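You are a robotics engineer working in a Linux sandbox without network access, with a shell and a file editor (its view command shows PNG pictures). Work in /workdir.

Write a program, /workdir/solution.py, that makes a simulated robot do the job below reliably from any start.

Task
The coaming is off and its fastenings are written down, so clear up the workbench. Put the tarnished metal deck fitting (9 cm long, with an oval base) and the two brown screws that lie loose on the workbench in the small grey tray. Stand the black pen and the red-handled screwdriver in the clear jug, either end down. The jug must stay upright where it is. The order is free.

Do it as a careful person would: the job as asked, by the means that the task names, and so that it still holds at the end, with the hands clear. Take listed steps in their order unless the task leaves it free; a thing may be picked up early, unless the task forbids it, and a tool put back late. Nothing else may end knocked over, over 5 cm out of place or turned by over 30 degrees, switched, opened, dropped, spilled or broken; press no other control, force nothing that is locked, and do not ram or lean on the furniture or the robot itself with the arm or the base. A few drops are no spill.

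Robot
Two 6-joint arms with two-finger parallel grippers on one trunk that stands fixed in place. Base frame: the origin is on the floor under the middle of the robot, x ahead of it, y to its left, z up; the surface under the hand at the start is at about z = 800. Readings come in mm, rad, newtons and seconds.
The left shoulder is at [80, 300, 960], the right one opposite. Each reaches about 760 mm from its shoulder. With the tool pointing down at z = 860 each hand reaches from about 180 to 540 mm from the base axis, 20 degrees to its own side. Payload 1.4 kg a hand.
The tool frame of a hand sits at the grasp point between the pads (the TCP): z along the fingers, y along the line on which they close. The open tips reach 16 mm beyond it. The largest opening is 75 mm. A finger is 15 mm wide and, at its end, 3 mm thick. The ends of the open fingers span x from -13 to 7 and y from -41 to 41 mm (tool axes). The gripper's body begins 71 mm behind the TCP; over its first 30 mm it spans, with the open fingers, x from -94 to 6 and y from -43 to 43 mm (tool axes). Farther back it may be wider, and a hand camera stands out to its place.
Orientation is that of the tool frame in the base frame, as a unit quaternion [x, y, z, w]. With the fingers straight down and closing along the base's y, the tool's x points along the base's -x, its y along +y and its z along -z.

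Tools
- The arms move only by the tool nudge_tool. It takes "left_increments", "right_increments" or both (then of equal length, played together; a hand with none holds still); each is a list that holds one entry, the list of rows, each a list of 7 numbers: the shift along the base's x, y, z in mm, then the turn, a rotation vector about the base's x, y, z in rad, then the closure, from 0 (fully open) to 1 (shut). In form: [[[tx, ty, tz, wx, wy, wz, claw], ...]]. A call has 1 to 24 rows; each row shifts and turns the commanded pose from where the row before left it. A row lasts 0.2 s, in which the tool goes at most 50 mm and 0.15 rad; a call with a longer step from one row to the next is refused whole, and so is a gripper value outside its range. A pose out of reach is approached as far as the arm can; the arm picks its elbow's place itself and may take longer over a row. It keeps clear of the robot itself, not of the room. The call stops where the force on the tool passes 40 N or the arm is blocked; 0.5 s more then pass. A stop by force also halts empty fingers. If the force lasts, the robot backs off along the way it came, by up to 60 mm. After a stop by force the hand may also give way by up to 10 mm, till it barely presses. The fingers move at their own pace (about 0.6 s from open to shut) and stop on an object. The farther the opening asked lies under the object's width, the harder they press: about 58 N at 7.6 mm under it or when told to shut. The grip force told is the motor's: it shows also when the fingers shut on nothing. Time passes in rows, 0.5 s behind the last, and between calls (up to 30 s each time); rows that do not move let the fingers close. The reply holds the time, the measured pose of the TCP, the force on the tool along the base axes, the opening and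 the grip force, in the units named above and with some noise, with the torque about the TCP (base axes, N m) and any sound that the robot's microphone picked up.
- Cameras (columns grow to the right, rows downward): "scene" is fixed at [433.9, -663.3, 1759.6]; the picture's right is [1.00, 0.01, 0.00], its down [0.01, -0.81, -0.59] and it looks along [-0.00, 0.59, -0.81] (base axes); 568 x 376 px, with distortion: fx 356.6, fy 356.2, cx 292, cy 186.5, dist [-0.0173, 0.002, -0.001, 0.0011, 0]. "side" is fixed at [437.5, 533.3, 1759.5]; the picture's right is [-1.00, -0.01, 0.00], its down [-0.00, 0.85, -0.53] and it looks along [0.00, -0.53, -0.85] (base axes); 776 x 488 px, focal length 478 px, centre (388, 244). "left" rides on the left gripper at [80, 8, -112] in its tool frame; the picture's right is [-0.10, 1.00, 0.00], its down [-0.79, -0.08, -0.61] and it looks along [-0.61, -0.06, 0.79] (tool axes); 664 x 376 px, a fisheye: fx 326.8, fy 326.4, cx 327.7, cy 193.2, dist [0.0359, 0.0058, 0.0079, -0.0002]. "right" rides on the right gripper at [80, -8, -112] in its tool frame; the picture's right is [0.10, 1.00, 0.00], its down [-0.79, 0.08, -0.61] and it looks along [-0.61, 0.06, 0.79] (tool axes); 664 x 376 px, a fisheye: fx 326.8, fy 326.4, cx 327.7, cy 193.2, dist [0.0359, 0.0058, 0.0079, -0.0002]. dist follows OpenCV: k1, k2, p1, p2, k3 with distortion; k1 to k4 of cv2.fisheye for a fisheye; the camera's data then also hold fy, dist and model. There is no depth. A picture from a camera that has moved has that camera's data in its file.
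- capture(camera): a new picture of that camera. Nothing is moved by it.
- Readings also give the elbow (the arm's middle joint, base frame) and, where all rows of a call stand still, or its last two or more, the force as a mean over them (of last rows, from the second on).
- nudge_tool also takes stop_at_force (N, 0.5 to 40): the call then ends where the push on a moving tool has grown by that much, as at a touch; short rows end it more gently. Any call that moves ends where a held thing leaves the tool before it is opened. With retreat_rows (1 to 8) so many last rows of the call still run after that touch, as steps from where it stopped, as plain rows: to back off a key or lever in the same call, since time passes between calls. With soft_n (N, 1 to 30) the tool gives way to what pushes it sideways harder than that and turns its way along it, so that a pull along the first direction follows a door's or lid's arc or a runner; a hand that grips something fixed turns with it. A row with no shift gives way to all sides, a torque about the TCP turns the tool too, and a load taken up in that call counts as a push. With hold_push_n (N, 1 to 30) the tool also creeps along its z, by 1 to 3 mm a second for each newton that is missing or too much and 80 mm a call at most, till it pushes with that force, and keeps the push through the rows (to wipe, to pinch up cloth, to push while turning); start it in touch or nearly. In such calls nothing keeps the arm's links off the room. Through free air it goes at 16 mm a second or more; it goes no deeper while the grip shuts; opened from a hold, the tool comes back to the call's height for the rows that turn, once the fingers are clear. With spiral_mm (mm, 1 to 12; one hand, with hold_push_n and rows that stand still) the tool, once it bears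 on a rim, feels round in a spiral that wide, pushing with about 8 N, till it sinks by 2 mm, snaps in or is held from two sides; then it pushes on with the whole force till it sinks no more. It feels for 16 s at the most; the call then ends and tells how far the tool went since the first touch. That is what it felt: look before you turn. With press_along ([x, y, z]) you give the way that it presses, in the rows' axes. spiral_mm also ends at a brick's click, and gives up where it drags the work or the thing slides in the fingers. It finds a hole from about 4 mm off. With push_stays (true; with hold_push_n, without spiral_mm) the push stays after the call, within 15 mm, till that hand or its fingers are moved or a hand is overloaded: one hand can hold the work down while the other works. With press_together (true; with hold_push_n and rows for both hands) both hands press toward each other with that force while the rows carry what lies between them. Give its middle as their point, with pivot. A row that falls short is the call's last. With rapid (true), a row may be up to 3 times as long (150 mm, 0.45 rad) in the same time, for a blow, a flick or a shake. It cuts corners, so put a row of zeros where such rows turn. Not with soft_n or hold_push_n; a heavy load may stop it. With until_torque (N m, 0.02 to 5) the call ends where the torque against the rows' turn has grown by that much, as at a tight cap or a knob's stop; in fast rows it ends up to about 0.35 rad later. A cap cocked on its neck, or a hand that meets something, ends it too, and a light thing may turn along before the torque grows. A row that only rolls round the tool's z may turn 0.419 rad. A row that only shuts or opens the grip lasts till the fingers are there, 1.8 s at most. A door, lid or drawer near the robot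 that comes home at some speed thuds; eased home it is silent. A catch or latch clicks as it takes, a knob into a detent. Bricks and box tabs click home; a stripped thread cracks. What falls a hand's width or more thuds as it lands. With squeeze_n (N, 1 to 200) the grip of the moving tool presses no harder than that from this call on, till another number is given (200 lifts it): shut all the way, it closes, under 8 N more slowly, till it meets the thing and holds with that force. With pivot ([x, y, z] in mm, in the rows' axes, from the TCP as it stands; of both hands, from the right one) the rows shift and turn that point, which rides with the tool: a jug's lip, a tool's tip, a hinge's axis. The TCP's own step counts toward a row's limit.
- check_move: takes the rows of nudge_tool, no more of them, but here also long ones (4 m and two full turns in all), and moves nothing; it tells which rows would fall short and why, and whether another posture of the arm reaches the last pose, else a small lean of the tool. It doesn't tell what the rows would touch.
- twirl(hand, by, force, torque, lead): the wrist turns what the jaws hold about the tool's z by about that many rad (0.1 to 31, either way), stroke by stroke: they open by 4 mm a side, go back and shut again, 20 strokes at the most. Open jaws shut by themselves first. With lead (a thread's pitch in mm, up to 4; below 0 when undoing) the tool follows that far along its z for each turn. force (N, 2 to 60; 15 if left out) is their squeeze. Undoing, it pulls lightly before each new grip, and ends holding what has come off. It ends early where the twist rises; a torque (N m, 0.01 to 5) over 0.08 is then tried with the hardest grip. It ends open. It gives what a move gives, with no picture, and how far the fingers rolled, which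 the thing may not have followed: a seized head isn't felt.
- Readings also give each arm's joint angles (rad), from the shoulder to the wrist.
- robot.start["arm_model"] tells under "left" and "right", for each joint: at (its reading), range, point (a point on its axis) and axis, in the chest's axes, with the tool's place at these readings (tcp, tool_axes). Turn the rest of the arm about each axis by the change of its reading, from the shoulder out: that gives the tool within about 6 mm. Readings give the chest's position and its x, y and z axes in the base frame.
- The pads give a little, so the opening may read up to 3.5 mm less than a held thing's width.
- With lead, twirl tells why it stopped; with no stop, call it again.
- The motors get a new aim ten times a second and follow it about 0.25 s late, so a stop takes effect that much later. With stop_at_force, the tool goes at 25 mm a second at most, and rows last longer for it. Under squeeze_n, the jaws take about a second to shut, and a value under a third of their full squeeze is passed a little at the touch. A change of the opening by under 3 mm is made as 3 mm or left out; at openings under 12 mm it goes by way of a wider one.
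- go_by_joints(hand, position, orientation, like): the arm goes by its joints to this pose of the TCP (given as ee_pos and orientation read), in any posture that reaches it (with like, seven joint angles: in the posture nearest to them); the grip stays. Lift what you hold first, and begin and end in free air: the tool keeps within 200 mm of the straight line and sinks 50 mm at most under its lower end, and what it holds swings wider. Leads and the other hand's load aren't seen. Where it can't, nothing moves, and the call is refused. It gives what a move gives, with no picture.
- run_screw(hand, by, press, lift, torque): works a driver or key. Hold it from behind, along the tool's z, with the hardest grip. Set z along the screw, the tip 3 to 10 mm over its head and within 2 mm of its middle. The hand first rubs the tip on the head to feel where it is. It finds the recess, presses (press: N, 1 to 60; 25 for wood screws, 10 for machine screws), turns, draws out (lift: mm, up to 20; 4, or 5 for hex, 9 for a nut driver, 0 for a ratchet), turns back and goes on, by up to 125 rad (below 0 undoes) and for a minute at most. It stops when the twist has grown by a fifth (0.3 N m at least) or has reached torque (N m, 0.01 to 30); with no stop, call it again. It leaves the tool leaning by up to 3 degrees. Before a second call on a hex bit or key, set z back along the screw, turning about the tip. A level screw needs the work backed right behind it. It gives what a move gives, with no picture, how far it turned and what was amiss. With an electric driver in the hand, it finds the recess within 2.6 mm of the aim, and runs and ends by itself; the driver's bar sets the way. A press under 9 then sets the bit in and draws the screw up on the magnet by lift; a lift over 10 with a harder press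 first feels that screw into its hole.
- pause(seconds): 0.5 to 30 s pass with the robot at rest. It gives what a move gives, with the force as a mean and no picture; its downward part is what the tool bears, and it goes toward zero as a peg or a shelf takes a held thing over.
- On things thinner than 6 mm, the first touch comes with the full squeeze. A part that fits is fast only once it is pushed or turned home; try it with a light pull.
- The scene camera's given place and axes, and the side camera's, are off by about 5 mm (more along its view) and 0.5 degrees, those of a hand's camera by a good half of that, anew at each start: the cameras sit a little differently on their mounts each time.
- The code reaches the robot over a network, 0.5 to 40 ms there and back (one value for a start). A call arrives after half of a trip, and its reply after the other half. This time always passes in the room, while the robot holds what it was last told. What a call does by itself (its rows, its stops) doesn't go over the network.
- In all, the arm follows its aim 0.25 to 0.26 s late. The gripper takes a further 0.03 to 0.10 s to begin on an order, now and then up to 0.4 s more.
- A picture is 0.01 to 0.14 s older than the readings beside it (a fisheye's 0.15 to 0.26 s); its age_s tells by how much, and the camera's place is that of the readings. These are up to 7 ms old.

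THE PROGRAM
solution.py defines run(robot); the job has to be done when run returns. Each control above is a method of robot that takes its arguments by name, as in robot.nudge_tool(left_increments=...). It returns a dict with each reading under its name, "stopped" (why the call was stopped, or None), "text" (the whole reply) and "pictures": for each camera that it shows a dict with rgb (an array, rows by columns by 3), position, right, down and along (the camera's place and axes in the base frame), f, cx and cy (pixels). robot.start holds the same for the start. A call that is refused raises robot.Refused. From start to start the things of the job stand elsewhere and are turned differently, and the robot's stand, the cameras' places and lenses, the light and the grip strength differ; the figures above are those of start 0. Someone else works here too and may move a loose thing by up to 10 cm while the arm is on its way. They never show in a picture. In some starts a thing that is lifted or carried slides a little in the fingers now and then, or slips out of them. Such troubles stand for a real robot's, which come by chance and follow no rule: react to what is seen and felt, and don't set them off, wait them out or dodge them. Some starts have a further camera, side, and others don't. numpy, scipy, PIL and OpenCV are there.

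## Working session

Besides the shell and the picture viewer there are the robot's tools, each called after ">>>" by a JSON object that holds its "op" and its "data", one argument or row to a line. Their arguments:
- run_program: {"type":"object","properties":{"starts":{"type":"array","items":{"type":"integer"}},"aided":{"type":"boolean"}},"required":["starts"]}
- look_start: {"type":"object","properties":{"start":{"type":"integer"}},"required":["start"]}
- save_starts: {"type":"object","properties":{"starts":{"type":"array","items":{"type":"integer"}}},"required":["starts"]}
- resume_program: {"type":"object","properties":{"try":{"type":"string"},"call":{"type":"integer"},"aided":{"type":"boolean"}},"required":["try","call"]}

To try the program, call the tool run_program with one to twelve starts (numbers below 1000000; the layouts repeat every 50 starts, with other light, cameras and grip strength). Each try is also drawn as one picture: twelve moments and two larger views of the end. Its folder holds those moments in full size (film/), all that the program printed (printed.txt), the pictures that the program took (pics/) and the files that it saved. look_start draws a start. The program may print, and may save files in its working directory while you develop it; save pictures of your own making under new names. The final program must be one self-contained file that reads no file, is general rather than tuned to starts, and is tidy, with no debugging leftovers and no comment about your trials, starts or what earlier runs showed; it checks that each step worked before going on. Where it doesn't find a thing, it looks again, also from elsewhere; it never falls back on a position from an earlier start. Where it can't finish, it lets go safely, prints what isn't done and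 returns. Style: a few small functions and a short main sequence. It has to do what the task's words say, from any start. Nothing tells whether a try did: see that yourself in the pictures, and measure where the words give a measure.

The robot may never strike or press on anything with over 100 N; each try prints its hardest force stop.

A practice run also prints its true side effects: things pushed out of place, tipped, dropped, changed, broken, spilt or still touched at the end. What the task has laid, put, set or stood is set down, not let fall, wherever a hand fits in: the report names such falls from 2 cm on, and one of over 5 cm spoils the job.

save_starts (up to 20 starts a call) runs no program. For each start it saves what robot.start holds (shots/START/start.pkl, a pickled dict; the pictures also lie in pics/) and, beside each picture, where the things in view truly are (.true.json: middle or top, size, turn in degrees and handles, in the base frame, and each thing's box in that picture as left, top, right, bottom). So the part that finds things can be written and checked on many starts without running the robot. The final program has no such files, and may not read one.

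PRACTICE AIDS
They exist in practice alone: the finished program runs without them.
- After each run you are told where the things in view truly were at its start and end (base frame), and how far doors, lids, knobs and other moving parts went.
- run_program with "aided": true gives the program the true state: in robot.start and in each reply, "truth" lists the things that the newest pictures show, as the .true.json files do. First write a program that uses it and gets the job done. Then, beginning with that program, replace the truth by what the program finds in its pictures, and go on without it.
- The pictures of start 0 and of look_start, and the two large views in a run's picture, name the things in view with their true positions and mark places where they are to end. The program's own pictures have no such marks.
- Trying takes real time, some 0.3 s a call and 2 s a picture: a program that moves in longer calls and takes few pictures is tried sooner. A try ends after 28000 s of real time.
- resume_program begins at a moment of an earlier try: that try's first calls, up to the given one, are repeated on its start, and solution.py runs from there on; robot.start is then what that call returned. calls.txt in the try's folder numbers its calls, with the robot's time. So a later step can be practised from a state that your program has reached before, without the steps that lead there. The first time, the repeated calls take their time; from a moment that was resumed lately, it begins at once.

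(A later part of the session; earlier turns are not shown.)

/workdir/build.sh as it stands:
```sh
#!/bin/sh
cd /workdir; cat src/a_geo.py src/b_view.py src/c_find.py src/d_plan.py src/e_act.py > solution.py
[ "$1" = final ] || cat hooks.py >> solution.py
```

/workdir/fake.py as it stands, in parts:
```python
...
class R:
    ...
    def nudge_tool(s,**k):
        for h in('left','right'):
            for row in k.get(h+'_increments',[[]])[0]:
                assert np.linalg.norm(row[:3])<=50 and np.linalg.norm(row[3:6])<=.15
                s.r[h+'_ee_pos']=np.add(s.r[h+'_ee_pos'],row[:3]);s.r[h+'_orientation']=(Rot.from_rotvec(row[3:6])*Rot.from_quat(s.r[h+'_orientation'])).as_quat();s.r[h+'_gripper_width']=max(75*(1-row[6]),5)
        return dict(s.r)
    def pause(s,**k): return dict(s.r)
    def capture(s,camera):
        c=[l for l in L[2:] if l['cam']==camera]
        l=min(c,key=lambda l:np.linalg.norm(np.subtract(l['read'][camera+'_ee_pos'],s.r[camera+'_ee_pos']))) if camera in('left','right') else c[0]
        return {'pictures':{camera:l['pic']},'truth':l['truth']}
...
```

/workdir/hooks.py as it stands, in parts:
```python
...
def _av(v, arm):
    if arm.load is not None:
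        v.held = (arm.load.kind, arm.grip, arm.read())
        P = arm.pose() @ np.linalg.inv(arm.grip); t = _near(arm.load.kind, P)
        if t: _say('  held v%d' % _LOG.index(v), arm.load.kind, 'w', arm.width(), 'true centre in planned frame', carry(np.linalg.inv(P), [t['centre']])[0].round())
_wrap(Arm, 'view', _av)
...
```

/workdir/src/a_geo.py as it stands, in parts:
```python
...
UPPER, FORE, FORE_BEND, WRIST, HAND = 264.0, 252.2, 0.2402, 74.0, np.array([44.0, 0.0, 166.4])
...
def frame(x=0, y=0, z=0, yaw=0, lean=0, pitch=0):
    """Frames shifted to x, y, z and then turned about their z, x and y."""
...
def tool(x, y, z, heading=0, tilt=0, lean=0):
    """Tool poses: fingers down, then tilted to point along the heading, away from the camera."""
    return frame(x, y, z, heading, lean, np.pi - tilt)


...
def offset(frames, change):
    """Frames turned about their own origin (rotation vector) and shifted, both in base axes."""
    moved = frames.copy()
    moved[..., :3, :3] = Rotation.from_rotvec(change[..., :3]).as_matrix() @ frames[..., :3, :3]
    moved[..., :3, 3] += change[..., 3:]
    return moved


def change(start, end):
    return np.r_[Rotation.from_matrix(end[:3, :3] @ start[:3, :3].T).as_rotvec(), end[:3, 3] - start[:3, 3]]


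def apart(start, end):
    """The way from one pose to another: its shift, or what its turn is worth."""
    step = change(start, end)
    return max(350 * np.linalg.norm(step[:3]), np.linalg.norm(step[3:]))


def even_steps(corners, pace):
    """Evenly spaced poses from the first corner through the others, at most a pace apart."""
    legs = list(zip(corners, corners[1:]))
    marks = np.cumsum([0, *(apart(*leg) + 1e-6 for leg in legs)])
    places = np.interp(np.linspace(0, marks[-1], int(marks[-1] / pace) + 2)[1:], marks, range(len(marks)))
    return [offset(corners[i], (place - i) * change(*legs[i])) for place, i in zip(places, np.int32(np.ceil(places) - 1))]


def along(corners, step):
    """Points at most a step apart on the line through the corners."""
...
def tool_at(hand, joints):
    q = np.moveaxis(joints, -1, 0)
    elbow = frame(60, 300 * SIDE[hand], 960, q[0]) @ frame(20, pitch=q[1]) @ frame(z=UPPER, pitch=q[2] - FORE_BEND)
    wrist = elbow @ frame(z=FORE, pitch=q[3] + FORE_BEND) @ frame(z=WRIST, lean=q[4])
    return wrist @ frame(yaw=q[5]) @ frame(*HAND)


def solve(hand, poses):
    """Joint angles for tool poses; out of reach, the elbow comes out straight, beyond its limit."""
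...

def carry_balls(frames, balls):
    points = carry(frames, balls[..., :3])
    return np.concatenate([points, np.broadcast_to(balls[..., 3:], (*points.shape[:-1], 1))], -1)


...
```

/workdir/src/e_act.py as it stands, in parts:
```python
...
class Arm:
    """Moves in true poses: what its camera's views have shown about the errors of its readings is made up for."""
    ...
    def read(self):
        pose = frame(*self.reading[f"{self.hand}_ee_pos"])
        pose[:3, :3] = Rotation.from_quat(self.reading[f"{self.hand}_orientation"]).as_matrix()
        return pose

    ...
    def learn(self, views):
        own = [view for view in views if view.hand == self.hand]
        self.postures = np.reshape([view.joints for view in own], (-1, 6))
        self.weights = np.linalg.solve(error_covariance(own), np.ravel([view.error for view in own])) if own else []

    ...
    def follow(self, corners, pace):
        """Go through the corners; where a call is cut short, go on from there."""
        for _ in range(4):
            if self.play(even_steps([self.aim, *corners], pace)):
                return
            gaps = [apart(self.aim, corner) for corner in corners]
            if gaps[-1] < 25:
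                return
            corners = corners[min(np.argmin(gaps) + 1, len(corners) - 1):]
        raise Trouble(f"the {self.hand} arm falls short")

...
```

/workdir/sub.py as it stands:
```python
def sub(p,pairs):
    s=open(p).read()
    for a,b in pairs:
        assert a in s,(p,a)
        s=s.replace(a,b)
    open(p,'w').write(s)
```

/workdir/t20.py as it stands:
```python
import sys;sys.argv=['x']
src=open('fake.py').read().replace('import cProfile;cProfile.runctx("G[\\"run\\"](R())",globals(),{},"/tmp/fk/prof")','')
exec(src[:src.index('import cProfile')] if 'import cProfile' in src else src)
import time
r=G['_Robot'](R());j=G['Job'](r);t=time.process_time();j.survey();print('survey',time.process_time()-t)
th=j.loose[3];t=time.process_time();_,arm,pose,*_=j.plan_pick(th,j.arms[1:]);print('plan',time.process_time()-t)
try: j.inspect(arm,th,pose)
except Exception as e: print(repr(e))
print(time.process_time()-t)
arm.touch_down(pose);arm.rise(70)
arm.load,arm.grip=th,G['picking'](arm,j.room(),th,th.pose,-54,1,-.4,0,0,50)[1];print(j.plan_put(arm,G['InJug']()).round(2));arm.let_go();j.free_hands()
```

>>> {"op": "resume_program", "data": {
  "try": "015_start17",
  "call": 103,
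  "aided": true
}}

```text
start 17: the program ran to its end; ended at 235 s after 38 calls; force stops 0; side effects: fairlead is still touched; picture: runs/018_start17/film.png
truly, at the start (base frame, mm): red screwdriver middle [365.0, -174.0, 813.0], turned 164.0 degrees; measuring jug middle [595.0, -50.0, 872.0], turned 0.0 degrees; black pen middle [518.0, -257.0, 806.0], turned -133.0 degrees; old bronze screw middle [543.0, 111.0, 805.0], turned 119.0 degrees; screw tray middle [476.0, 279.0, 816.0], turned 0.0 degrees; old bronze screw middle [300.0, 116.0, 805.0], turned -30.0 degrees; fairlead middle [651.0, 104.0, 820.0], turned 43.0 degrees; spare pack release button middle [523.0, -390.0, 825.0], slid to -0.0 (shut 0.0, open 4.0); battery pack middle [580.0, -390.0, 822.0], turned 180.0 degrees; wooden wedge middle [620.0, 340.0, 809.0], turned -180.0 degrees; wooden wedge middle [620.0, 386.0, 809.0], turned -180.0 degrees; wooden wedge middle [620.0, 432.0, 809.0], turned -180.0 degrees; battery charger middle [610.0, -535.0, 824.0], turned 90.0 degrees; aft toe rail middle [738.0, 293.0, 819.0], turned 90.0 degrees; forward toe rail middle [738.0, -352.0, 819.0], turned 90.0 degrees; sanding block middle [805.0, 310.0, 815.0], turned 92.0 degrees
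truly, at the end (base frame, mm): red screwdriver middle [365.0, -174.0, 813.0], turned 164.0 degrees; measuring jug middle [595.0, -50.0, 872.0], turned 0.0 degrees; black pen middle [518.0, -257.0, 806.0], turned -133.0 degrees; old bronze screw middle [519.0, 277.0, 808.0], turned -180.0 degrees; screw tray middle [479.0, 274.0, 816.0], turned -1.0 degrees; old bronze screw middle [515.0, 260.0, 812.0], turned 98.0 degrees; fairlead middle [438.0, 188.0, 957.0], turned 15.0 degrees; spare pack release button middle [523.0, -390.0, 825.0], slid to -0.0 (shut 0.0, open 4.0); wooden wedge middle [620.0, 340.0, 809.0], turned -180.0 degrees; wooden wedge middle [620.0, 386.0, 809.0], turned -180.0 degrees; battery pack middle [580.0, -390.0, 822.0], turned 180.0 degrees; wooden wedge middle [620.0, 432.0, 809.0], turned -180.0 degrees; aft toe rail middle [738.0, 293.0, 819.0], turned 90.0 degrees; battery charger middle [610.0, -535.0, 824.0], turned 90.0 degrees; battery charger plug middle [595.0, -698.0, 875.0], turned -180.0 degrees; long screwdriver middle [795.0, 19.0, 813.0], turned -92.0 degrees
truly, parts that move: spare pack release button slides from 0 (shut) to 4 (open) mm: -0 at the start, -0 to -0 on the way, -0 at the end
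wait 198.7 [417.2, 172.2, 968.6] [-3.2, -0.3, -5.6] [22.  4. -6.]
move 6 1 200.4 [598.1, 144.2, 915.3] [-6.1, 1.1, -2.3] [40.  2. 25.]
wait 201.5 [593.6, 144.9, 896.9] [12.1, -2.9, -1.4] [48.  0. 60.]
wait 204.1 [598.1, 144.1, 902.0] [11.8, -2.0, -1.3] [  8.   9. -11.]
move 6 -1 206.5 [418.4, 177.7, 977.6] [-7.4, 1.4, -5.8] [-46.  20. -94.]
wait 207.6 [416.0, 178.1, 974.1] [-7.3, 0.9, -5.6] [-28.  16. -66.]
wait 210.2 [415.3, 178.1, 974.8] [-6.3, 1.5, -4.5] [23.  6. -5.]
move 6 1 212.2 [594.0, 148.2, 905.7] [-8.3, 0.7, -2.6] [41.  2. 29.]
wait 213.3 [593.8, 148.2, 899.0] [13.2, -3.3, 0.3] [49.  1. 58.]
wait 215.9 [598.6, 147.4, 906.2] [8.9, -1.8, 0.5] [  9.   9. -12.]
move 6 -1 218.2 [417.4, 179.0, 967.7] [-7.9, 1.3, -4.9] [-35.  18. -77.]
wait 219.2 [415.7, 179.2, 968.1] [-7.3, 0.9, -5.8] [-11.  13. -46.]
wait 221.8 [416.6, 179.2, 970.5] [-6.7, 0.0, -4.3] [22.  6. -6.]
move 12 1 224.9 [593.0, 146.9, 902.6] [-2.5, -0.2, -1.3] [38.  2. 24.]
wait 226.0 [595.8, 146.7, 895.0] [14.7, -3.2, -0.1] [28.  4. 13.]
wait 228.6 [594.9, 146.8, 892.9] [14.5, -3.0, -0.1] [ 12.   7. -12.]
move 12 -1 231.6 [417.3, 182.3, 964.8] [0.7, 1.1, -3.5] [ -3.  11. -39.]
wait 232.7 [415.2, 182.4, 962.5] [-2.8, 1.2, -4.9] [23.  6. -6.]
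wait 235.3 [415.5, 182.3, 963.0] [-0.7, 0.5, -5.0] [22.  6. -6.]
```

```bash
cd /workdir; grep -h -A1 "held v[0-9]* fitting" runs/01[1235]_*/events.txt | grep -v "^--" | paste - - | awk '{$1="";print}' | cut -c1-170 | sed 's/true centre in planned frame//' | head -60
cat > solution.py <<'E'
import numpy as np
def run(robot):
    def show(tag,r):
        T=robot.capture(camera='scene')['truth'];c=[t['centre'] for t in T if t['name']=='fairlead']
        print(tag,r['time_s'],r['left_ee_pos'],r['left_joint angles'],r['left_elbow'],(np.subtract(c[0],r['left_ee_pos'])).round() if c else None)
    show('wait',robot.pause(seconds=3))
    for c in (1,0):
      for s in (1,-1):
            show('move %d'%(s),robot.nudge_tool(left_increments=[[[s*30,-s*5,-s*10,0,0,0,c]]*6]))
            show('wait',robot.pause(seconds=0.5));show('wait',robot.pause(seconds=2))
      if c:
        robot.nudge_tool(left_increments=[[[0,-10,-22,0,0,0,1]]*6]);robot.pause(seconds=2)
        robot.nudge_tool(left_increments=[[[0,0,0,0,0,0,0.3]]*3]);robot.nudge_tool(left_increments=[[[0,10,22,0,0,0,0.3]]*6]);show('empty',robot.pause(seconds=2))
E
```

```text
 held v18 fitting w 29.6  [ 2. 2. 17.] 179.5 find tray v18 0.98 (432,308|89) off(-2,-2,-0) z816 reg 0.2deg 1.5mm
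 held v19 fitting w 31.6  [-3. 0. 15.] 175.2 find tray v19 0.95 (361,165|54) off(-2,2,1) z816 reg 0.2deg 1.7mm
 held v19 fitting w 27.3  [-13. 2. 18.] 183.6 find tray v19 0.87 (453,238|9) off(2,-1,-1) z816 reg 0.5deg 2.3mm
 held v20 fitting w 10.9  [16. 16. 15.] 199.7 find tray v20 0.84 (549,195|95) off(1,2,1) z816 reg 0.4deg 1.4mm
 held v21 fitting w 10.9  [13. 18. 15.] 214.2 find tray v21 0.86 (546,193|95) off(-2,0,1) z816 reg 0.3deg 2.4mm
 held v22 fitting w 10.9  [12. 21. 17.] 228.3 find tray v22 0.76 (550,195|92) off(2,2,-2) z816 reg 0.2deg 2.7mm
 held v20 fitting w 11.9  [7. 9. 9.] 188.7 find tray v20 0.78 (571,280|132) off(-3,0,-0) z816 reg 0.3deg 3.7mm
 held v21 fitting w 11.6  [ 5. 12. 9.] 201.6 find tray v21 0.81 (572,280|132) off(-2,0,-0) z816 reg 0.3deg 1.2mm
 held v18 fitting w 29.3  [-1. -1. 12.] 174.7 find tray v18 0.97 (326,266|72) off(-8,2,1) z816 reg 0.2deg 1.8mm
 held v19 fitting w 12.5  [-4. -4. 11.] 175.9 find tray v19 0.87 (442,326|54) off(0,5,0) z816 reg 0.8deg 1.2mm
 held v18 fitting w 27.3  [ 2. 0. 18.] 209.5 find tray v18 0.90 (549,194|95) off(0,0,1) z816 reg 0.2deg 1.9mm
 held v19 fitting w 29.8  [-0. 4. 14.] 201.6 find tray v19 1.00 (466,286|158) off(1,0,2) z816 reg 0.3deg 0.9mm
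 held v17 fitting w 29.3  [-2. -5. 8.] 178.8 find tray v17 0.99 (388,207|72) off(-3,-1,-0) z816 reg 1.4deg 7.4mm
 held v18 fitting w 29.3  [-3. 1. 15.] 195.1 find tray v18 0.97 (481,225|143) off(-1,0,-1) z816 reg 0.2deg 1.0mm
 held v18 fitting w 29.5  [-1. 1. 16.] 226.1 find tray v18 0.94 (526,189|103) off(2,-2,0) z816 reg 0.2deg 2.3mm
 held v17 fitting w 29.8  [-3. 0. 17.] 180.0 find tray v17 1.05 (429,138|14) off(-1,-2,0) z816 reg 0.5deg 4.4mm
 held v20 fitting w 29.4  [ 1. 2. 22.] 269.8 find tray v20 1.06 (395,209|103) off(2,-1,0) z816 reg 0.1deg 0.6mm
 held v19 fitting w 30.3  [-1. -0. 14.] 224.5 find tray v19 1.01 (431,256|106) off(-5,-4,1) z816 reg 0.1deg 1.0mm
 held v19 fitting w 30.4  [ 2. 1. 17.] 229.1 find tray v19 1.00 (444,328|54) off(-2,4,0) z816 reg 0.4deg 1.9mm
 held v21 fitting w 29.8  [-5. -5. 24.] 228.8 find tray v21 1.00 (458,277|100) off(5,2,-1) z816 reg 0.4deg 1.4mm
 held v19 fitting w 29.7  [ 6. 3. 21.] 206.6 find tray v19 0.91 (460,159|132) off(0,-1,-0) z816 reg 0.3deg 0.5mm
 held v22 fitting w 27.3  [ 2. 2. 19.] 226.7 find tray v22 1.07 (447,238|86) off(0,-1,1) z816 reg 0.4deg 0.9mm
 held v19 fitting w 11.6  [-2. 14. 6.] 196.2 find tray v19 0.62 (534,273|0) off(55,-1,1) z816 reg 0.4deg 0.8mm
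 held v20 fitting w 11.6  [ 3. 8. 19.] 199.3 find tray v20 0.86 (482,272|0) off(3,-2,1) z816 reg 0.4deg 5.8mm
 held v21 fitting w 11.6  [ 4. 9. 19.] 202.3 find tray v21 0.79 (483,272|0) off(4,-2,1) z816 reg 0.3deg 4.8mm
 held v22 fitting w 27.3  [-8. 3. 15.] 217.4 find tray v22 0.96 (472,362|95) off(-3,1,2) z816 reg 0.3deg 2.7mm
 held v19 fitting w 29.9  [-3. -2. 20.] 182.9 find tray v19 0.94 (591,280|160) off(-1,1,0) z816 reg 0.3deg 0.6mm
```

>>> {"op": "resume_program", "data": {
  "try": "015_start17",
  "call": 103,
  "aided": true
}}

```text
start 17: the program ran to its end; ended at 232 s after 32 calls; force stops 0; side effects: none; picture: runs/019_start17/film.png
truly, at the start (base frame, mm): red screwdriver middle [365.0, -174.0, 813.0], turned 164.0 degrees; measuring jug middle [595.0, -50.0, 872.0], turned 0.0 degrees; black pen middle [518.0, -257.0, 806.0], turned -133.0 degrees; old bronze screw middle [543.0, 111.0, 805.0], turned 119.0 degrees; screw tray middle [476.0, 279.0, 816.0], turned 0.0 degrees; old bronze screw middle [300.0, 116.0, 805.0], turned -30.0 degrees; fairlead middle [651.0, 104.0, 820.0], turned 43.0 degrees; spare pack release button middle [523.0, -390.0, 825.0], slid to -0.0 (shut 0.0, open 4.0); battery pack middle [580.0, -390.0, 822.0], turned 180.0 degrees; wooden wedge middle [620.0, 340.0, 809.0], turned -180.0 degrees; wooden wedge middle [620.0, 386.0, 809.0], turned -180.0 degrees; wooden wedge middle [620.0, 432.0, 809.0], turned -180.0 degrees; battery charger middle [610.0, -535.0, 824.0], turned 90.0 degrees; aft toe rail middle [738.0, 293.0, 819.0], turned 90.0 degrees; forward toe rail middle [738.0, -352.0, 819.0], turned 90.0 degrees; sanding block middle [805.0, 310.0, 815.0], turned 92.0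 degrees
truly, at the end (base frame, mm): red screwdriver middle [365.0, -174.0, 813.0], turned 164.0 degrees; measuring jug middle [595.0, -50.0, 872.0], turned 0.0 degrees; black pen middle [518.0, -257.0, 806.0], turned -133.0 degrees; old bronze screw middle [519.0, 277.0, 808.0], turned -180.0 degrees; screw tray middle [479.0, 274.0, 816.0], turned -1.0 degrees; old bronze screw middle [515.0, 260.0, 812.0], turned 98.0 degrees; fairlead middle [445.0, 84.0, 815.0], turned 21.0 degrees; spare pack release button middle [523.0, -390.0, 825.0], slid to -0.0 (shut 0.0, open 4.0); wooden wedge middle [620.0, 340.0, 809.0], turned -180.0 degrees; wooden wedge middle [620.0, 386.0, 809.0], turned -180.0 degrees; battery pack middle [580.0, -390.0, 822.0], turned 180.0 degrees; wooden wedge middle [620.0, 432.0, 809.0], turned -180.0 degrees; aft toe rail middle [738.0, 293.0, 819.0], turned 90.0 degrees; battery charger middle [610.0, -535.0, 824.0], turned 90.0 degrees; battery charger plug middle [595.0, -698.0, 875.0], turned -180.0 degrees; long screwdriver middle [795.0, 19.0, 813.0], turned -92.0 degrees
truly, parts that move: spare pack release button slides from 0 (shut) to 4 (open) mm: -0 at the start, -0 to -0 on the way, -0 at the end
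wait 198.7 [417.2, 172.2, 968.6] [0.222, 0.173, 0.0, 1.719, 0.845, 1.443, 0.616] [124.1, 285.8, 1220.0] [22.  4. -6.]
move 1 200.4 [598.1, 144.2, 915.3] [0.197, 1.096, 0.0, 0.454, 1.185, 1.429, 0.592] [309.9, 249.9, 1081.0] [40.  2. 25.]
wait 201.5 [593.6, 144.9, 896.9] [0.197, 1.14, 0.0, 0.433, 1.21, 1.431, 0.593] [315.1, 249.1, 1070.0] [48.  0. 60.]
wait 204.1 [598.2, 144.1, 902.1] [0.197, 1.131, 0.0, 0.433, 1.19, 1.431, 0.593] [314.1, 248.9, 1071.8] [  8.   9. -11.]
move -1 206.4 [418.3, 176.8, 975.3] [0.204, 0.145, 0.0, 1.737, 0.824, 1.429, 0.595] [117.2, 287.9, 1221.0] [-46.  20. -92.]
wait 207.5 [417.1, 177.3, 974.2] [0.204, 0.152, 0.0, 1.73, 0.838, 1.429, 0.595] [118.1, 288.1, 1221.0] [-31.  17. -68.]
wait 210.1 [417.0, 177.3, 975.6] [0.204, 0.152, 0.0, 1.724, 0.845, 1.429, 0.595] [118.1, 288.1, 1221.0] [23.  6. -5.]
empty 220.1 [423.5, 175.1, 973.2] [0.208, 0.171, 0.0, 1.71, 0.831, 1.433, 0.599] [123.0, 286.9, 1219.9] [  22.  -91. -158.]
move 1 221.8 [599.7, 146.0, 919.4] [0.192, 1.037, 0.0, 0.56, 1.112, 1.424, 0.588] [303.0, 252.9, 1094.1] [-155.  -62. -104.]
wait 222.9 [601.8, 145.7, 910.7] [0.192, 1.068, 0.0, 0.531, 1.119, 1.426, 0.588] [306.8, 251.9, 1087.1] [-157.  -62.  -96.]
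wait 225.5 [600.7, 146.1, 908.4] [0.192, 1.068, 0.0, 0.539, 1.117, 1.424, 0.588] [306.8, 251.9, 1087.1] [-156.  -62.  -93.]
move -1 227.8 [425.1, 180.9, 972.2] [0.188, 0.148, 0.0, 1.749, 0.789, 1.424, 0.585] [118.1, 288.8, 1221.0] [  20.  -97. -157.]
wait 228.9 [422.7, 181.0, 970.8] [0.19, 0.148, 0.0, 1.752, 0.796, 1.422, 0.583] [118.1, 288.8, 1221.0] [  22.  -97. -156.]
wait 231.5 [425.0, 180.7, 973.8] [0.19, 0.148, 0.0, 1.744, 0.796, 1.422, 0.585] [118.1, 288.8, 1221.0] [  20.  -97. -159.]
```

```bash
cd /workdir && ls runs/019_start17/pics | grep scene.png | tail -14 | tr '\n' ' '; python3 - <<'E'
import cv2,glob,numpy as np
F=sorted(glob.glob('runs/019_start17/pics/*scene.png'))[-14:]
ims=[cv2.resize(cv2.imread(F[i])[30:190,200:400],None,fx=2,fy=2,interpolation=cv2.INTER_CUBIC) for i in (1,2,3,4,5,6,8,9,10,11,12,13)]
cv2.imwrite('v/a.png',np.vstack([np.hstack(ims[i:i+3]) for i in (0,3,6,9)]))
E
```

```text
131_scene.png 133_scene.png 135_scene.png 137_scene.png 139_scene.png 141_scene.png 143_scene.png 149_scene.png 151_scene.png 153_scene.png 155_scene.png 157_scene.png 159_scene.png 161_scene.png 
```

View /workdir/v/a.png

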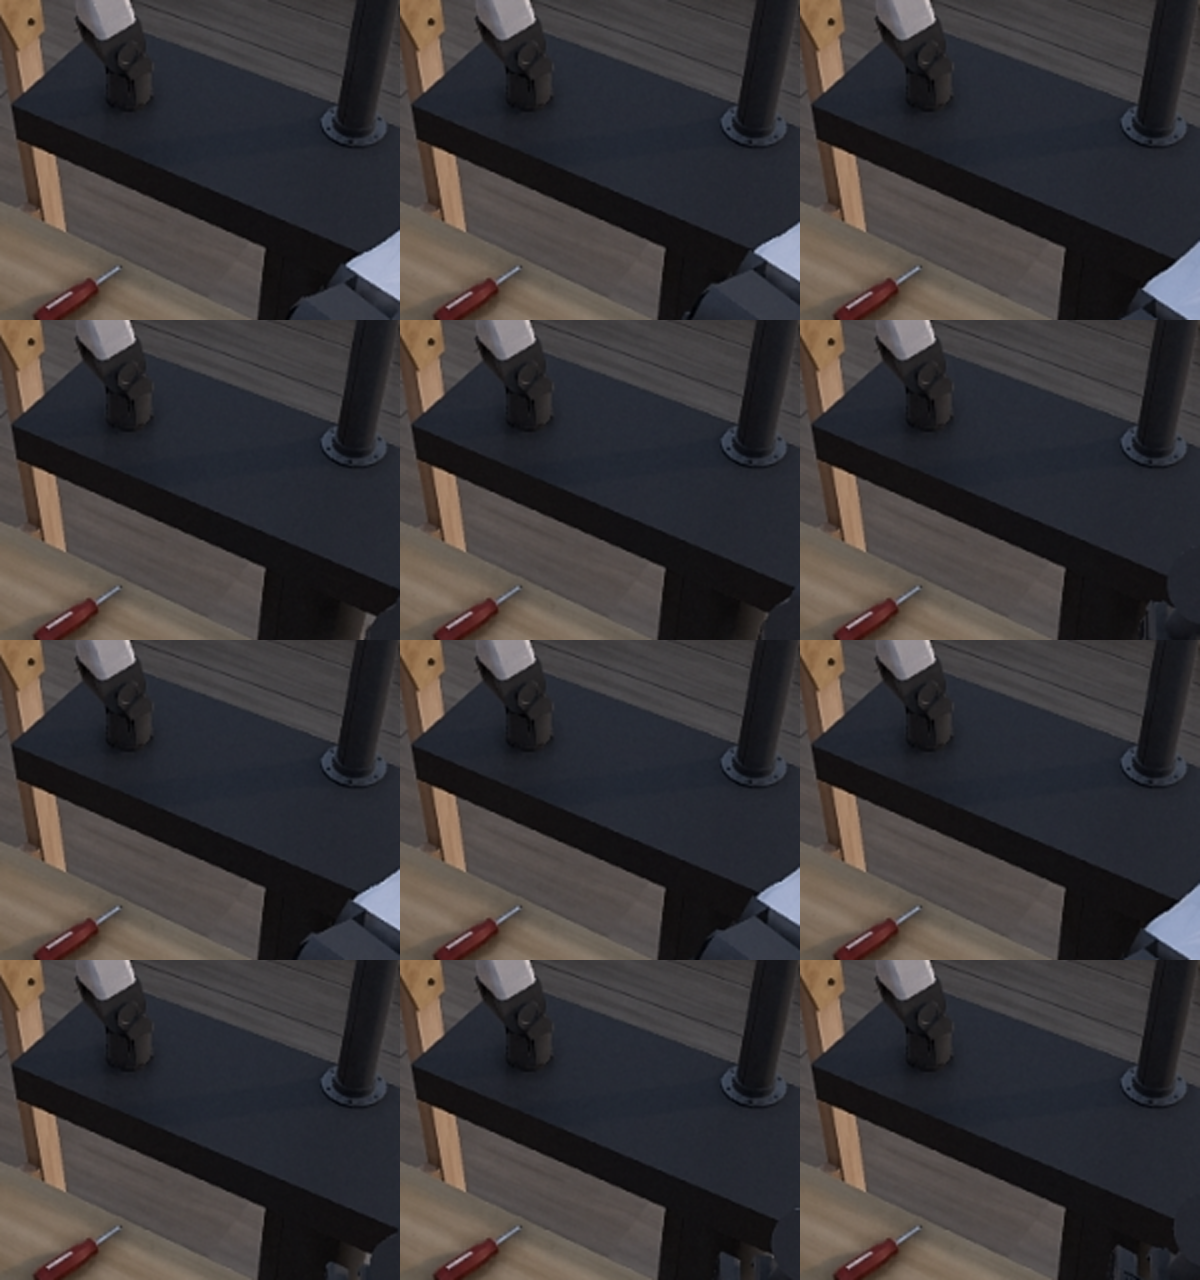

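```bash
cd /workdir && python3 - <<'E'
import cv2,glob,numpy as np
F=sorted(glob.glob('runs/019_start17/pics/*scene.png'))[-14:]
ims=[cv2.resize(cv2.imread(F[i])[156:376,240:560],None,fx=1.3,fy=1.3,interpolation=cv2.INTER_CUBIC) for i in (1,2,3,4,5,6,8,9,10,11,12,13)]
cv2.imwrite('v/a.png',np.vstack([np.hstack(ims[i:i+3]) for i in (0,3,6,9)]))
E
```

```text
(no output)
```

View /workdir/v/a.png

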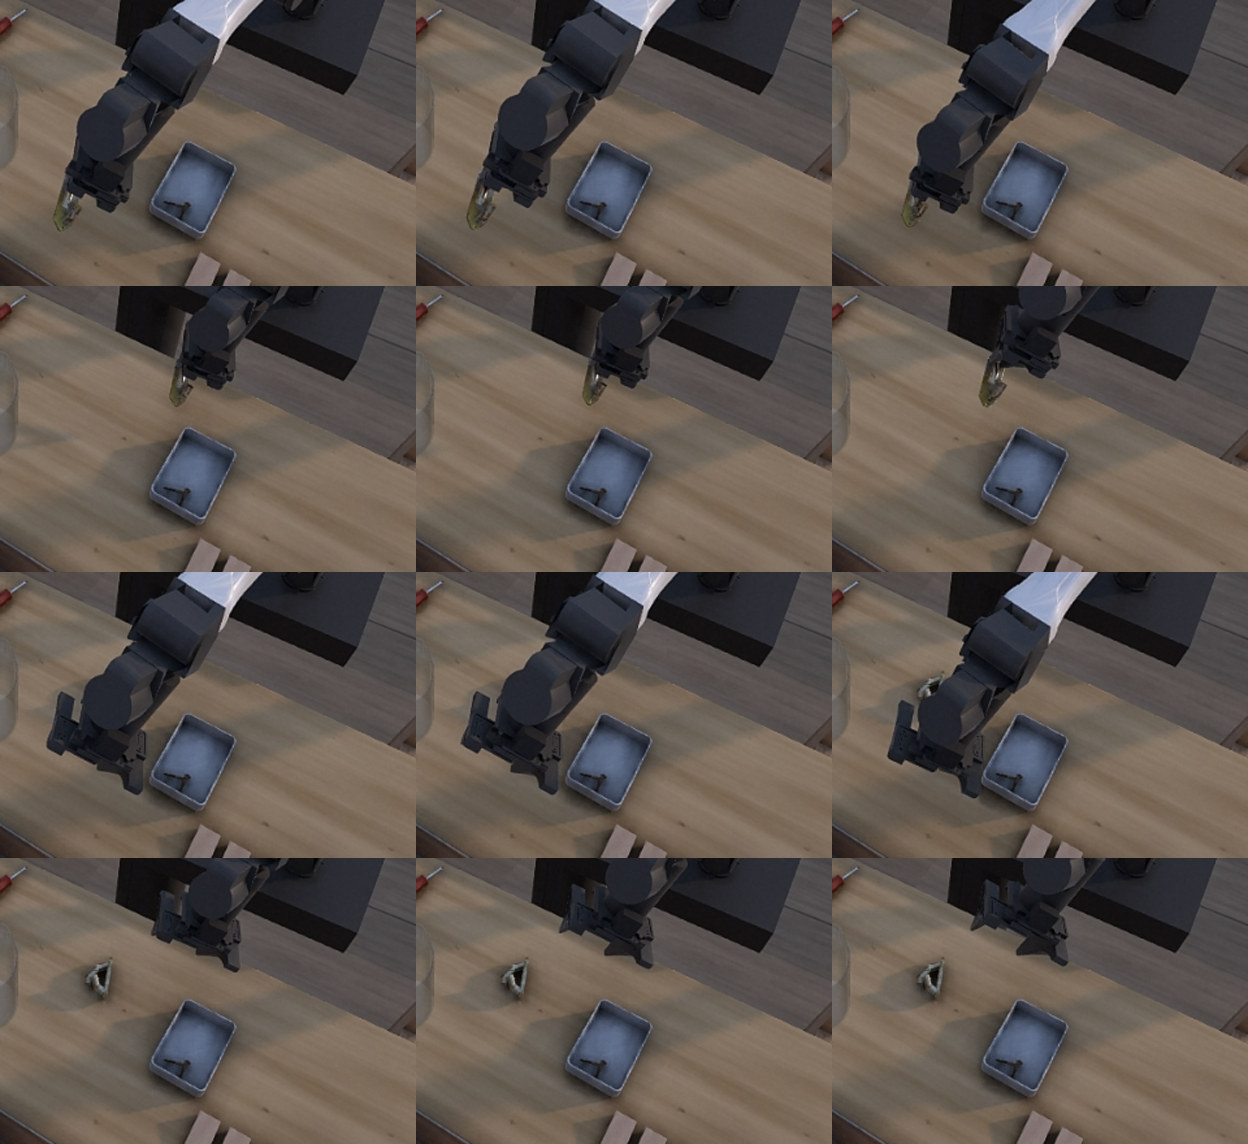

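```bash
cd /workdir
python3 - <<'E'
from sub import sub
sub('src/a_geo.py',[('''def even_steps(corners, pace):
    """Evenly spaced poses from the first corner through the others, at most a pace apart."""
    legs = list(zip(corners, corners[1:]))
    marks = np.cumsum([0, *(apart(*leg) + 1e-6 for leg in legs)])
    places = np.interp(np.linspace(0, marks[-1], int(marks[-1] / pace) + 2)[1:], marks, range(len(marks)))
    return [offset(corners[i], (place - i) * change(*legs[i])) for place, i in zip(places, np.int32(np.ceil(places) - 1))]


''',''),
('''def carry_balls(''','''def steps(hand, corners, pace):
    """Poses from the first corner through the others, at most a pace apart.

    Near the stretched elbow they lie closer: there a fast arm strays far from its readings.
    """
    path = np.array([offset(a, part * change(a, b)) for a, b in zip(corners, corners[1:]) for part in np.linspace(0, 1, 6)])
    stretch = 7 / np.maximum(solve(hand, path)[:, 2] - FORE_BEND, 0.2)
    rows = np.maximum([apart(a, b) / pace for a, b in zip(path, path[1:])], np.abs(np.diff(stretch)))
    marks = np.cumsum([0, *rows + 1e-6])
    places = np.interp(np.linspace(0, marks[-1], int(marks[-1]) + 2)[1:], marks, range(len(marks)))
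    return [offset(path[i], (place - i) * change(*path[i:i + 2])) for place, i in zip(places, np.int32(np.ceil(places) - 1))]


def carry_balls(''')])
sub('src/e_act.py',[("even_steps([self.aim, *corners], pace)","steps(self.hand, [self.aim, *corners], pace)")])
E
./build.sh final; cat >> solution.py <<'E'
def run(robot):
    a=Arm.__new__(Arm);a.robot=robot;a.hand='left';a.reading=robot.pause(seconds=3);a.aim=a.read();a.opening=0;a.load=None;a.learn([])
    def off():
        T=robot.capture(camera='scene')['truth'];c=[t['centre'] for t in T if t['name']=='fairlead']
        return np.subtract(c[0],a.read()[:3,3]) if c else np.full(3,np.nan)
    def go(tag,P):
        t=a.reading['time_s'];a.follow([P],35);o=off();t=a.reading['time_s']-t;a.reading=robot.pause(seconds=3);s=off()
        print(tag,'%.1f s bend %.2f'%(t,solve('left',a.read())[2]-FORE_BEND),'stray',(o-s).round(),'static',s.round())
    H=a.aim
    for d in (1,.9,.75):
        go('out',frame(180*d,-30*d,-60*d)@H);go('in',H)
    for d in (.8,0.):
        P=frame(180*d,-30*d,-60*d)@H;go('out',P);go('roll',P@frame(yaw=1.5));go('back',P)
E
```

```text
(no output)
```

>>> {"op": "resume_program", "data": {
  "try": "015_start17",
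  "call": 103,
  "aided": true
}}

```text
start 17: the program ran to its end; ended at 280 s after 49 calls; force stops 0; side effects: fairlead is still touched; picture: runs/020_start17/film.png
truly, at the start (base frame, mm): red screwdriver middle [365.0, -174.0, 813.0], turned 164.0 degrees; measuring jug middle [595.0, -50.0, 872.0], turned 0.0 degrees; black pen middle [518.0, -257.0, 806.0], turned -133.0 degrees; old bronze screw middle [543.0, 111.0, 805.0], turned 119.0 degrees; screw tray middle [476.0, 279.0, 816.0], turned 0.0 degrees; old bronze screw middle [300.0, 116.0, 805.0], turned -30.0 degrees; fairlead middle [651.0, 104.0, 820.0], turned 43.0 degrees; spare pack release button middle [523.0, -390.0, 825.0], slid to -0.0 (shut 0.0, open 4.0); battery pack middle [580.0, -390.0, 822.0], turned 180.0 degrees; wooden wedge middle [620.0, 340.0, 809.0], turned -180.0 degrees; wooden wedge middle [620.0, 386.0, 809.0], turned -180.0 degrees; wooden wedge middle [620.0, 432.0, 809.0], turned -180.0 degrees; battery charger middle [610.0, -535.0, 824.0], turned 90.0 degrees; aft toe rail middle [738.0, 293.0, 819.0], turned 90.0 degrees; forward toe rail middle [738.0, -352.0, 819.0], turned 90.0 degrees; sanding block middle [805.0, 310.0, 815.0], turned 92.0 degrees
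truly, at the end (base frame, mm): red screwdriver middle [365.0, -174.0, 813.0], turned 164.0 degrees; measuring jug middle [595.0, -50.0, 872.0], turned 0.0 degrees; black pen middle [518.0, -257.0, 806.0], turned -133.0 degrees; old bronze screw middle [519.0, 277.0, 808.0], turned -180.0 degrees; screw tray middle [479.0, 274.0, 816.0], turned -1.0 degrees; old bronze screw middle [515.0, 260.0, 812.0], turned 98.0 degrees; fairlead middle [443.0, 174.0, 965.0], turned 10.0 degrees; spare pack release button middle [523.0, -390.0, 825.0], slid to -0.0 (shut 0.0, open 4.0); wooden wedge middle [620.0, 340.0, 809.0], turned -180.0 degrees; wooden wedge middle [620.0, 386.0, 809.0], turned -180.0 degrees; battery pack middle [580.0, -390.0, 822.0], turned 180.0 degrees; wooden wedge middle [620.0, 432.0, 809.0], turned -180.0 degrees; battery charger middle [610.0, -535.0, 824.0], turned 90.0 degrees; aft toe rail middle [738.0, 293.0, 819.0], turned 90.0 degrees; battery charger plug middle [595.0, -698.0, 875.0], turned -180.0 degrees; long screwdriver middle [795.0, 19.0, 813.0], turned -92.0 degrees
truly, parts that move: spare pack release button slides from 0 (shut) to 4 (open) mm: -0 at the start, -0 to -0 on the way, -0 at the end
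out 5.1 s bend 0.13 stray [35. -7. 45.] static [ -1.  10. -18.]
in 5.2 s bend 1.45 stray [-35.   8. -43.] static [23.  6. -8.]
out 2.6 s bend 0.50 stray [-0. -1. -0.] static [18.  6. -9.]
in 2.6 s bend 1.43 stray [-0. -0. -0.] static [23.  6. -6.]
out 1.7 s bend 0.78 stray [0. 0. 0.] static [20.  5. -8.]
in 1.8 s bend 1.45 stray [ 1. -0. -0.] static [23.  6. -6.]
out 1.8 s bend 0.71 stray [0. 0. 0.] static [20.  5. -8.]
roll 3.8 s bend 0.65 stray [ 0. -0.  0.] static [ 18. -24.  -5.]
back 3.8 s bend 0.69 stray [-0.  0. -0.] static [ 20.   4. -12.]
out 1.8 s bend 1.44 stray [-0.  1.  0.] static [23.  3. -9.]
roll 3.8 s bend 1.41 stray [ 1. -0.  0.] static [ 19. -27.  -4.]
back 3.9 s bend 1.44 stray [-0. -1. -1.] static [22.  2. -9.]
```

```bash
cd /workdir && export OMP_NUM_THREADS=1 OPENBLAS_NUM_THREADS=1
python3 - <<'E'
from sub import sub
sub('src/a_geo.py',[('''    Near the stretched elbow they lie closer: there a fast arm strays far from its readings.
    """
    path = np.array([offset(a, part * change(a, b)) for a, b in zip(corners, corners[1:]) for part in np.linspace(0, 1, 6)])
    stretch = 7 / np.maximum(solve(hand, path)[:, 2] - FORE_BEND, 0.2)
    rows = np.maximum([apart(a, b) / pace for a, b in zip(path, path[1:])], np.abs(np.diff(stretch)))
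''','''    A stretched arm strays far from its readings, above all when fast: so the elbow stays bent, and slow near the stretch.
    """
    path = [offset(a, part * change(a, b)) for a, b in zip(corners, corners[1:]) for part in np.linspace(0, 1, 6)]
    joints = solve(hand, np.array(path))
    joints += np.outer(np.maximum(FORE_BEND + 0.4 - joints[:, 2], 0), [0, -0.5, 1, -0.5, 0, 0])
    path, stretch = tool_at(hand, joints), 1 / (joints[:, 2] - FORE_BEND)
    rows = np.maximum([apart(a, b) / pace for a, b in zip(path, path[1:])], 9 * np.abs(np.diff(stretch)))
''')])
E
./build.sh; cat > t39.py <<'E'
from dev import *
for x,y,yaw,t in [(470, 330, -1.05, 0.35), (450, 170, -0.26, 0.25), (300, 100, -0.44, 0.04), (270, 290, 0, 0), (290, 440, 0, 0)]:
    print([solve('left',tool(x,y,1005,yaw+d,t))[2]-FORE_BEND for d in (0,.3)])
for x in (560,600,620,640,660,700):
    P=tool(x,200,900,0,.5);S=steps('left',[tool(400,200,900,0,.5),P],35);print(x,solve('left',P)[2]-FORE_BEND,len(S),change(P,S[-1]),solve('left',S[-1])[2]-FORE_BEND)
E
python3 t39.py; python3 t20.py | head -3; rm -f events.txt moves.txt log.pkl
```

```text
[np.float64(0.8254208496276332), np.float64(0.9092114728473073)]
[np.float64(0.826574753523112), np.float64(0.8174125391476261)]
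[np.float64(1.1436055489088575), np.float64(1.1631153570439179)]
[np.float64(1.5482620302455559), np.float64(1.5557706131745601)]
[np.float64(1.3364542643871047), np.float64(1.3166396081302718)]
560 1.0309047987440587 6 [0. 0. 0. 0. 0. 0.] 1.0309047987440587
600 0.6940161292756448 10 [-0.  0. -0. -0.  0.  0.] 0.6940161292756457
620 0.43941613991836337 17 [-0. -0. -0.  0.  0. -0.] 0.43941613991836337
640 -0.04731601362592697 19 [  0.     0.    -0.   -16.03   2.98  -2.93] 0.39999999999999913
660 -0.19563164541050204 19 [  0.     0.    -0.   -33.69   6.03  -7.83] 0.4000000000000019
700 -0.5102651426621383 20 [ -0.     0.    -0.   -69.74  11.65 -16.45] 0.39999999999999736
survey 21.302884902000002
plan 2.157373916000001
4.001047173
```

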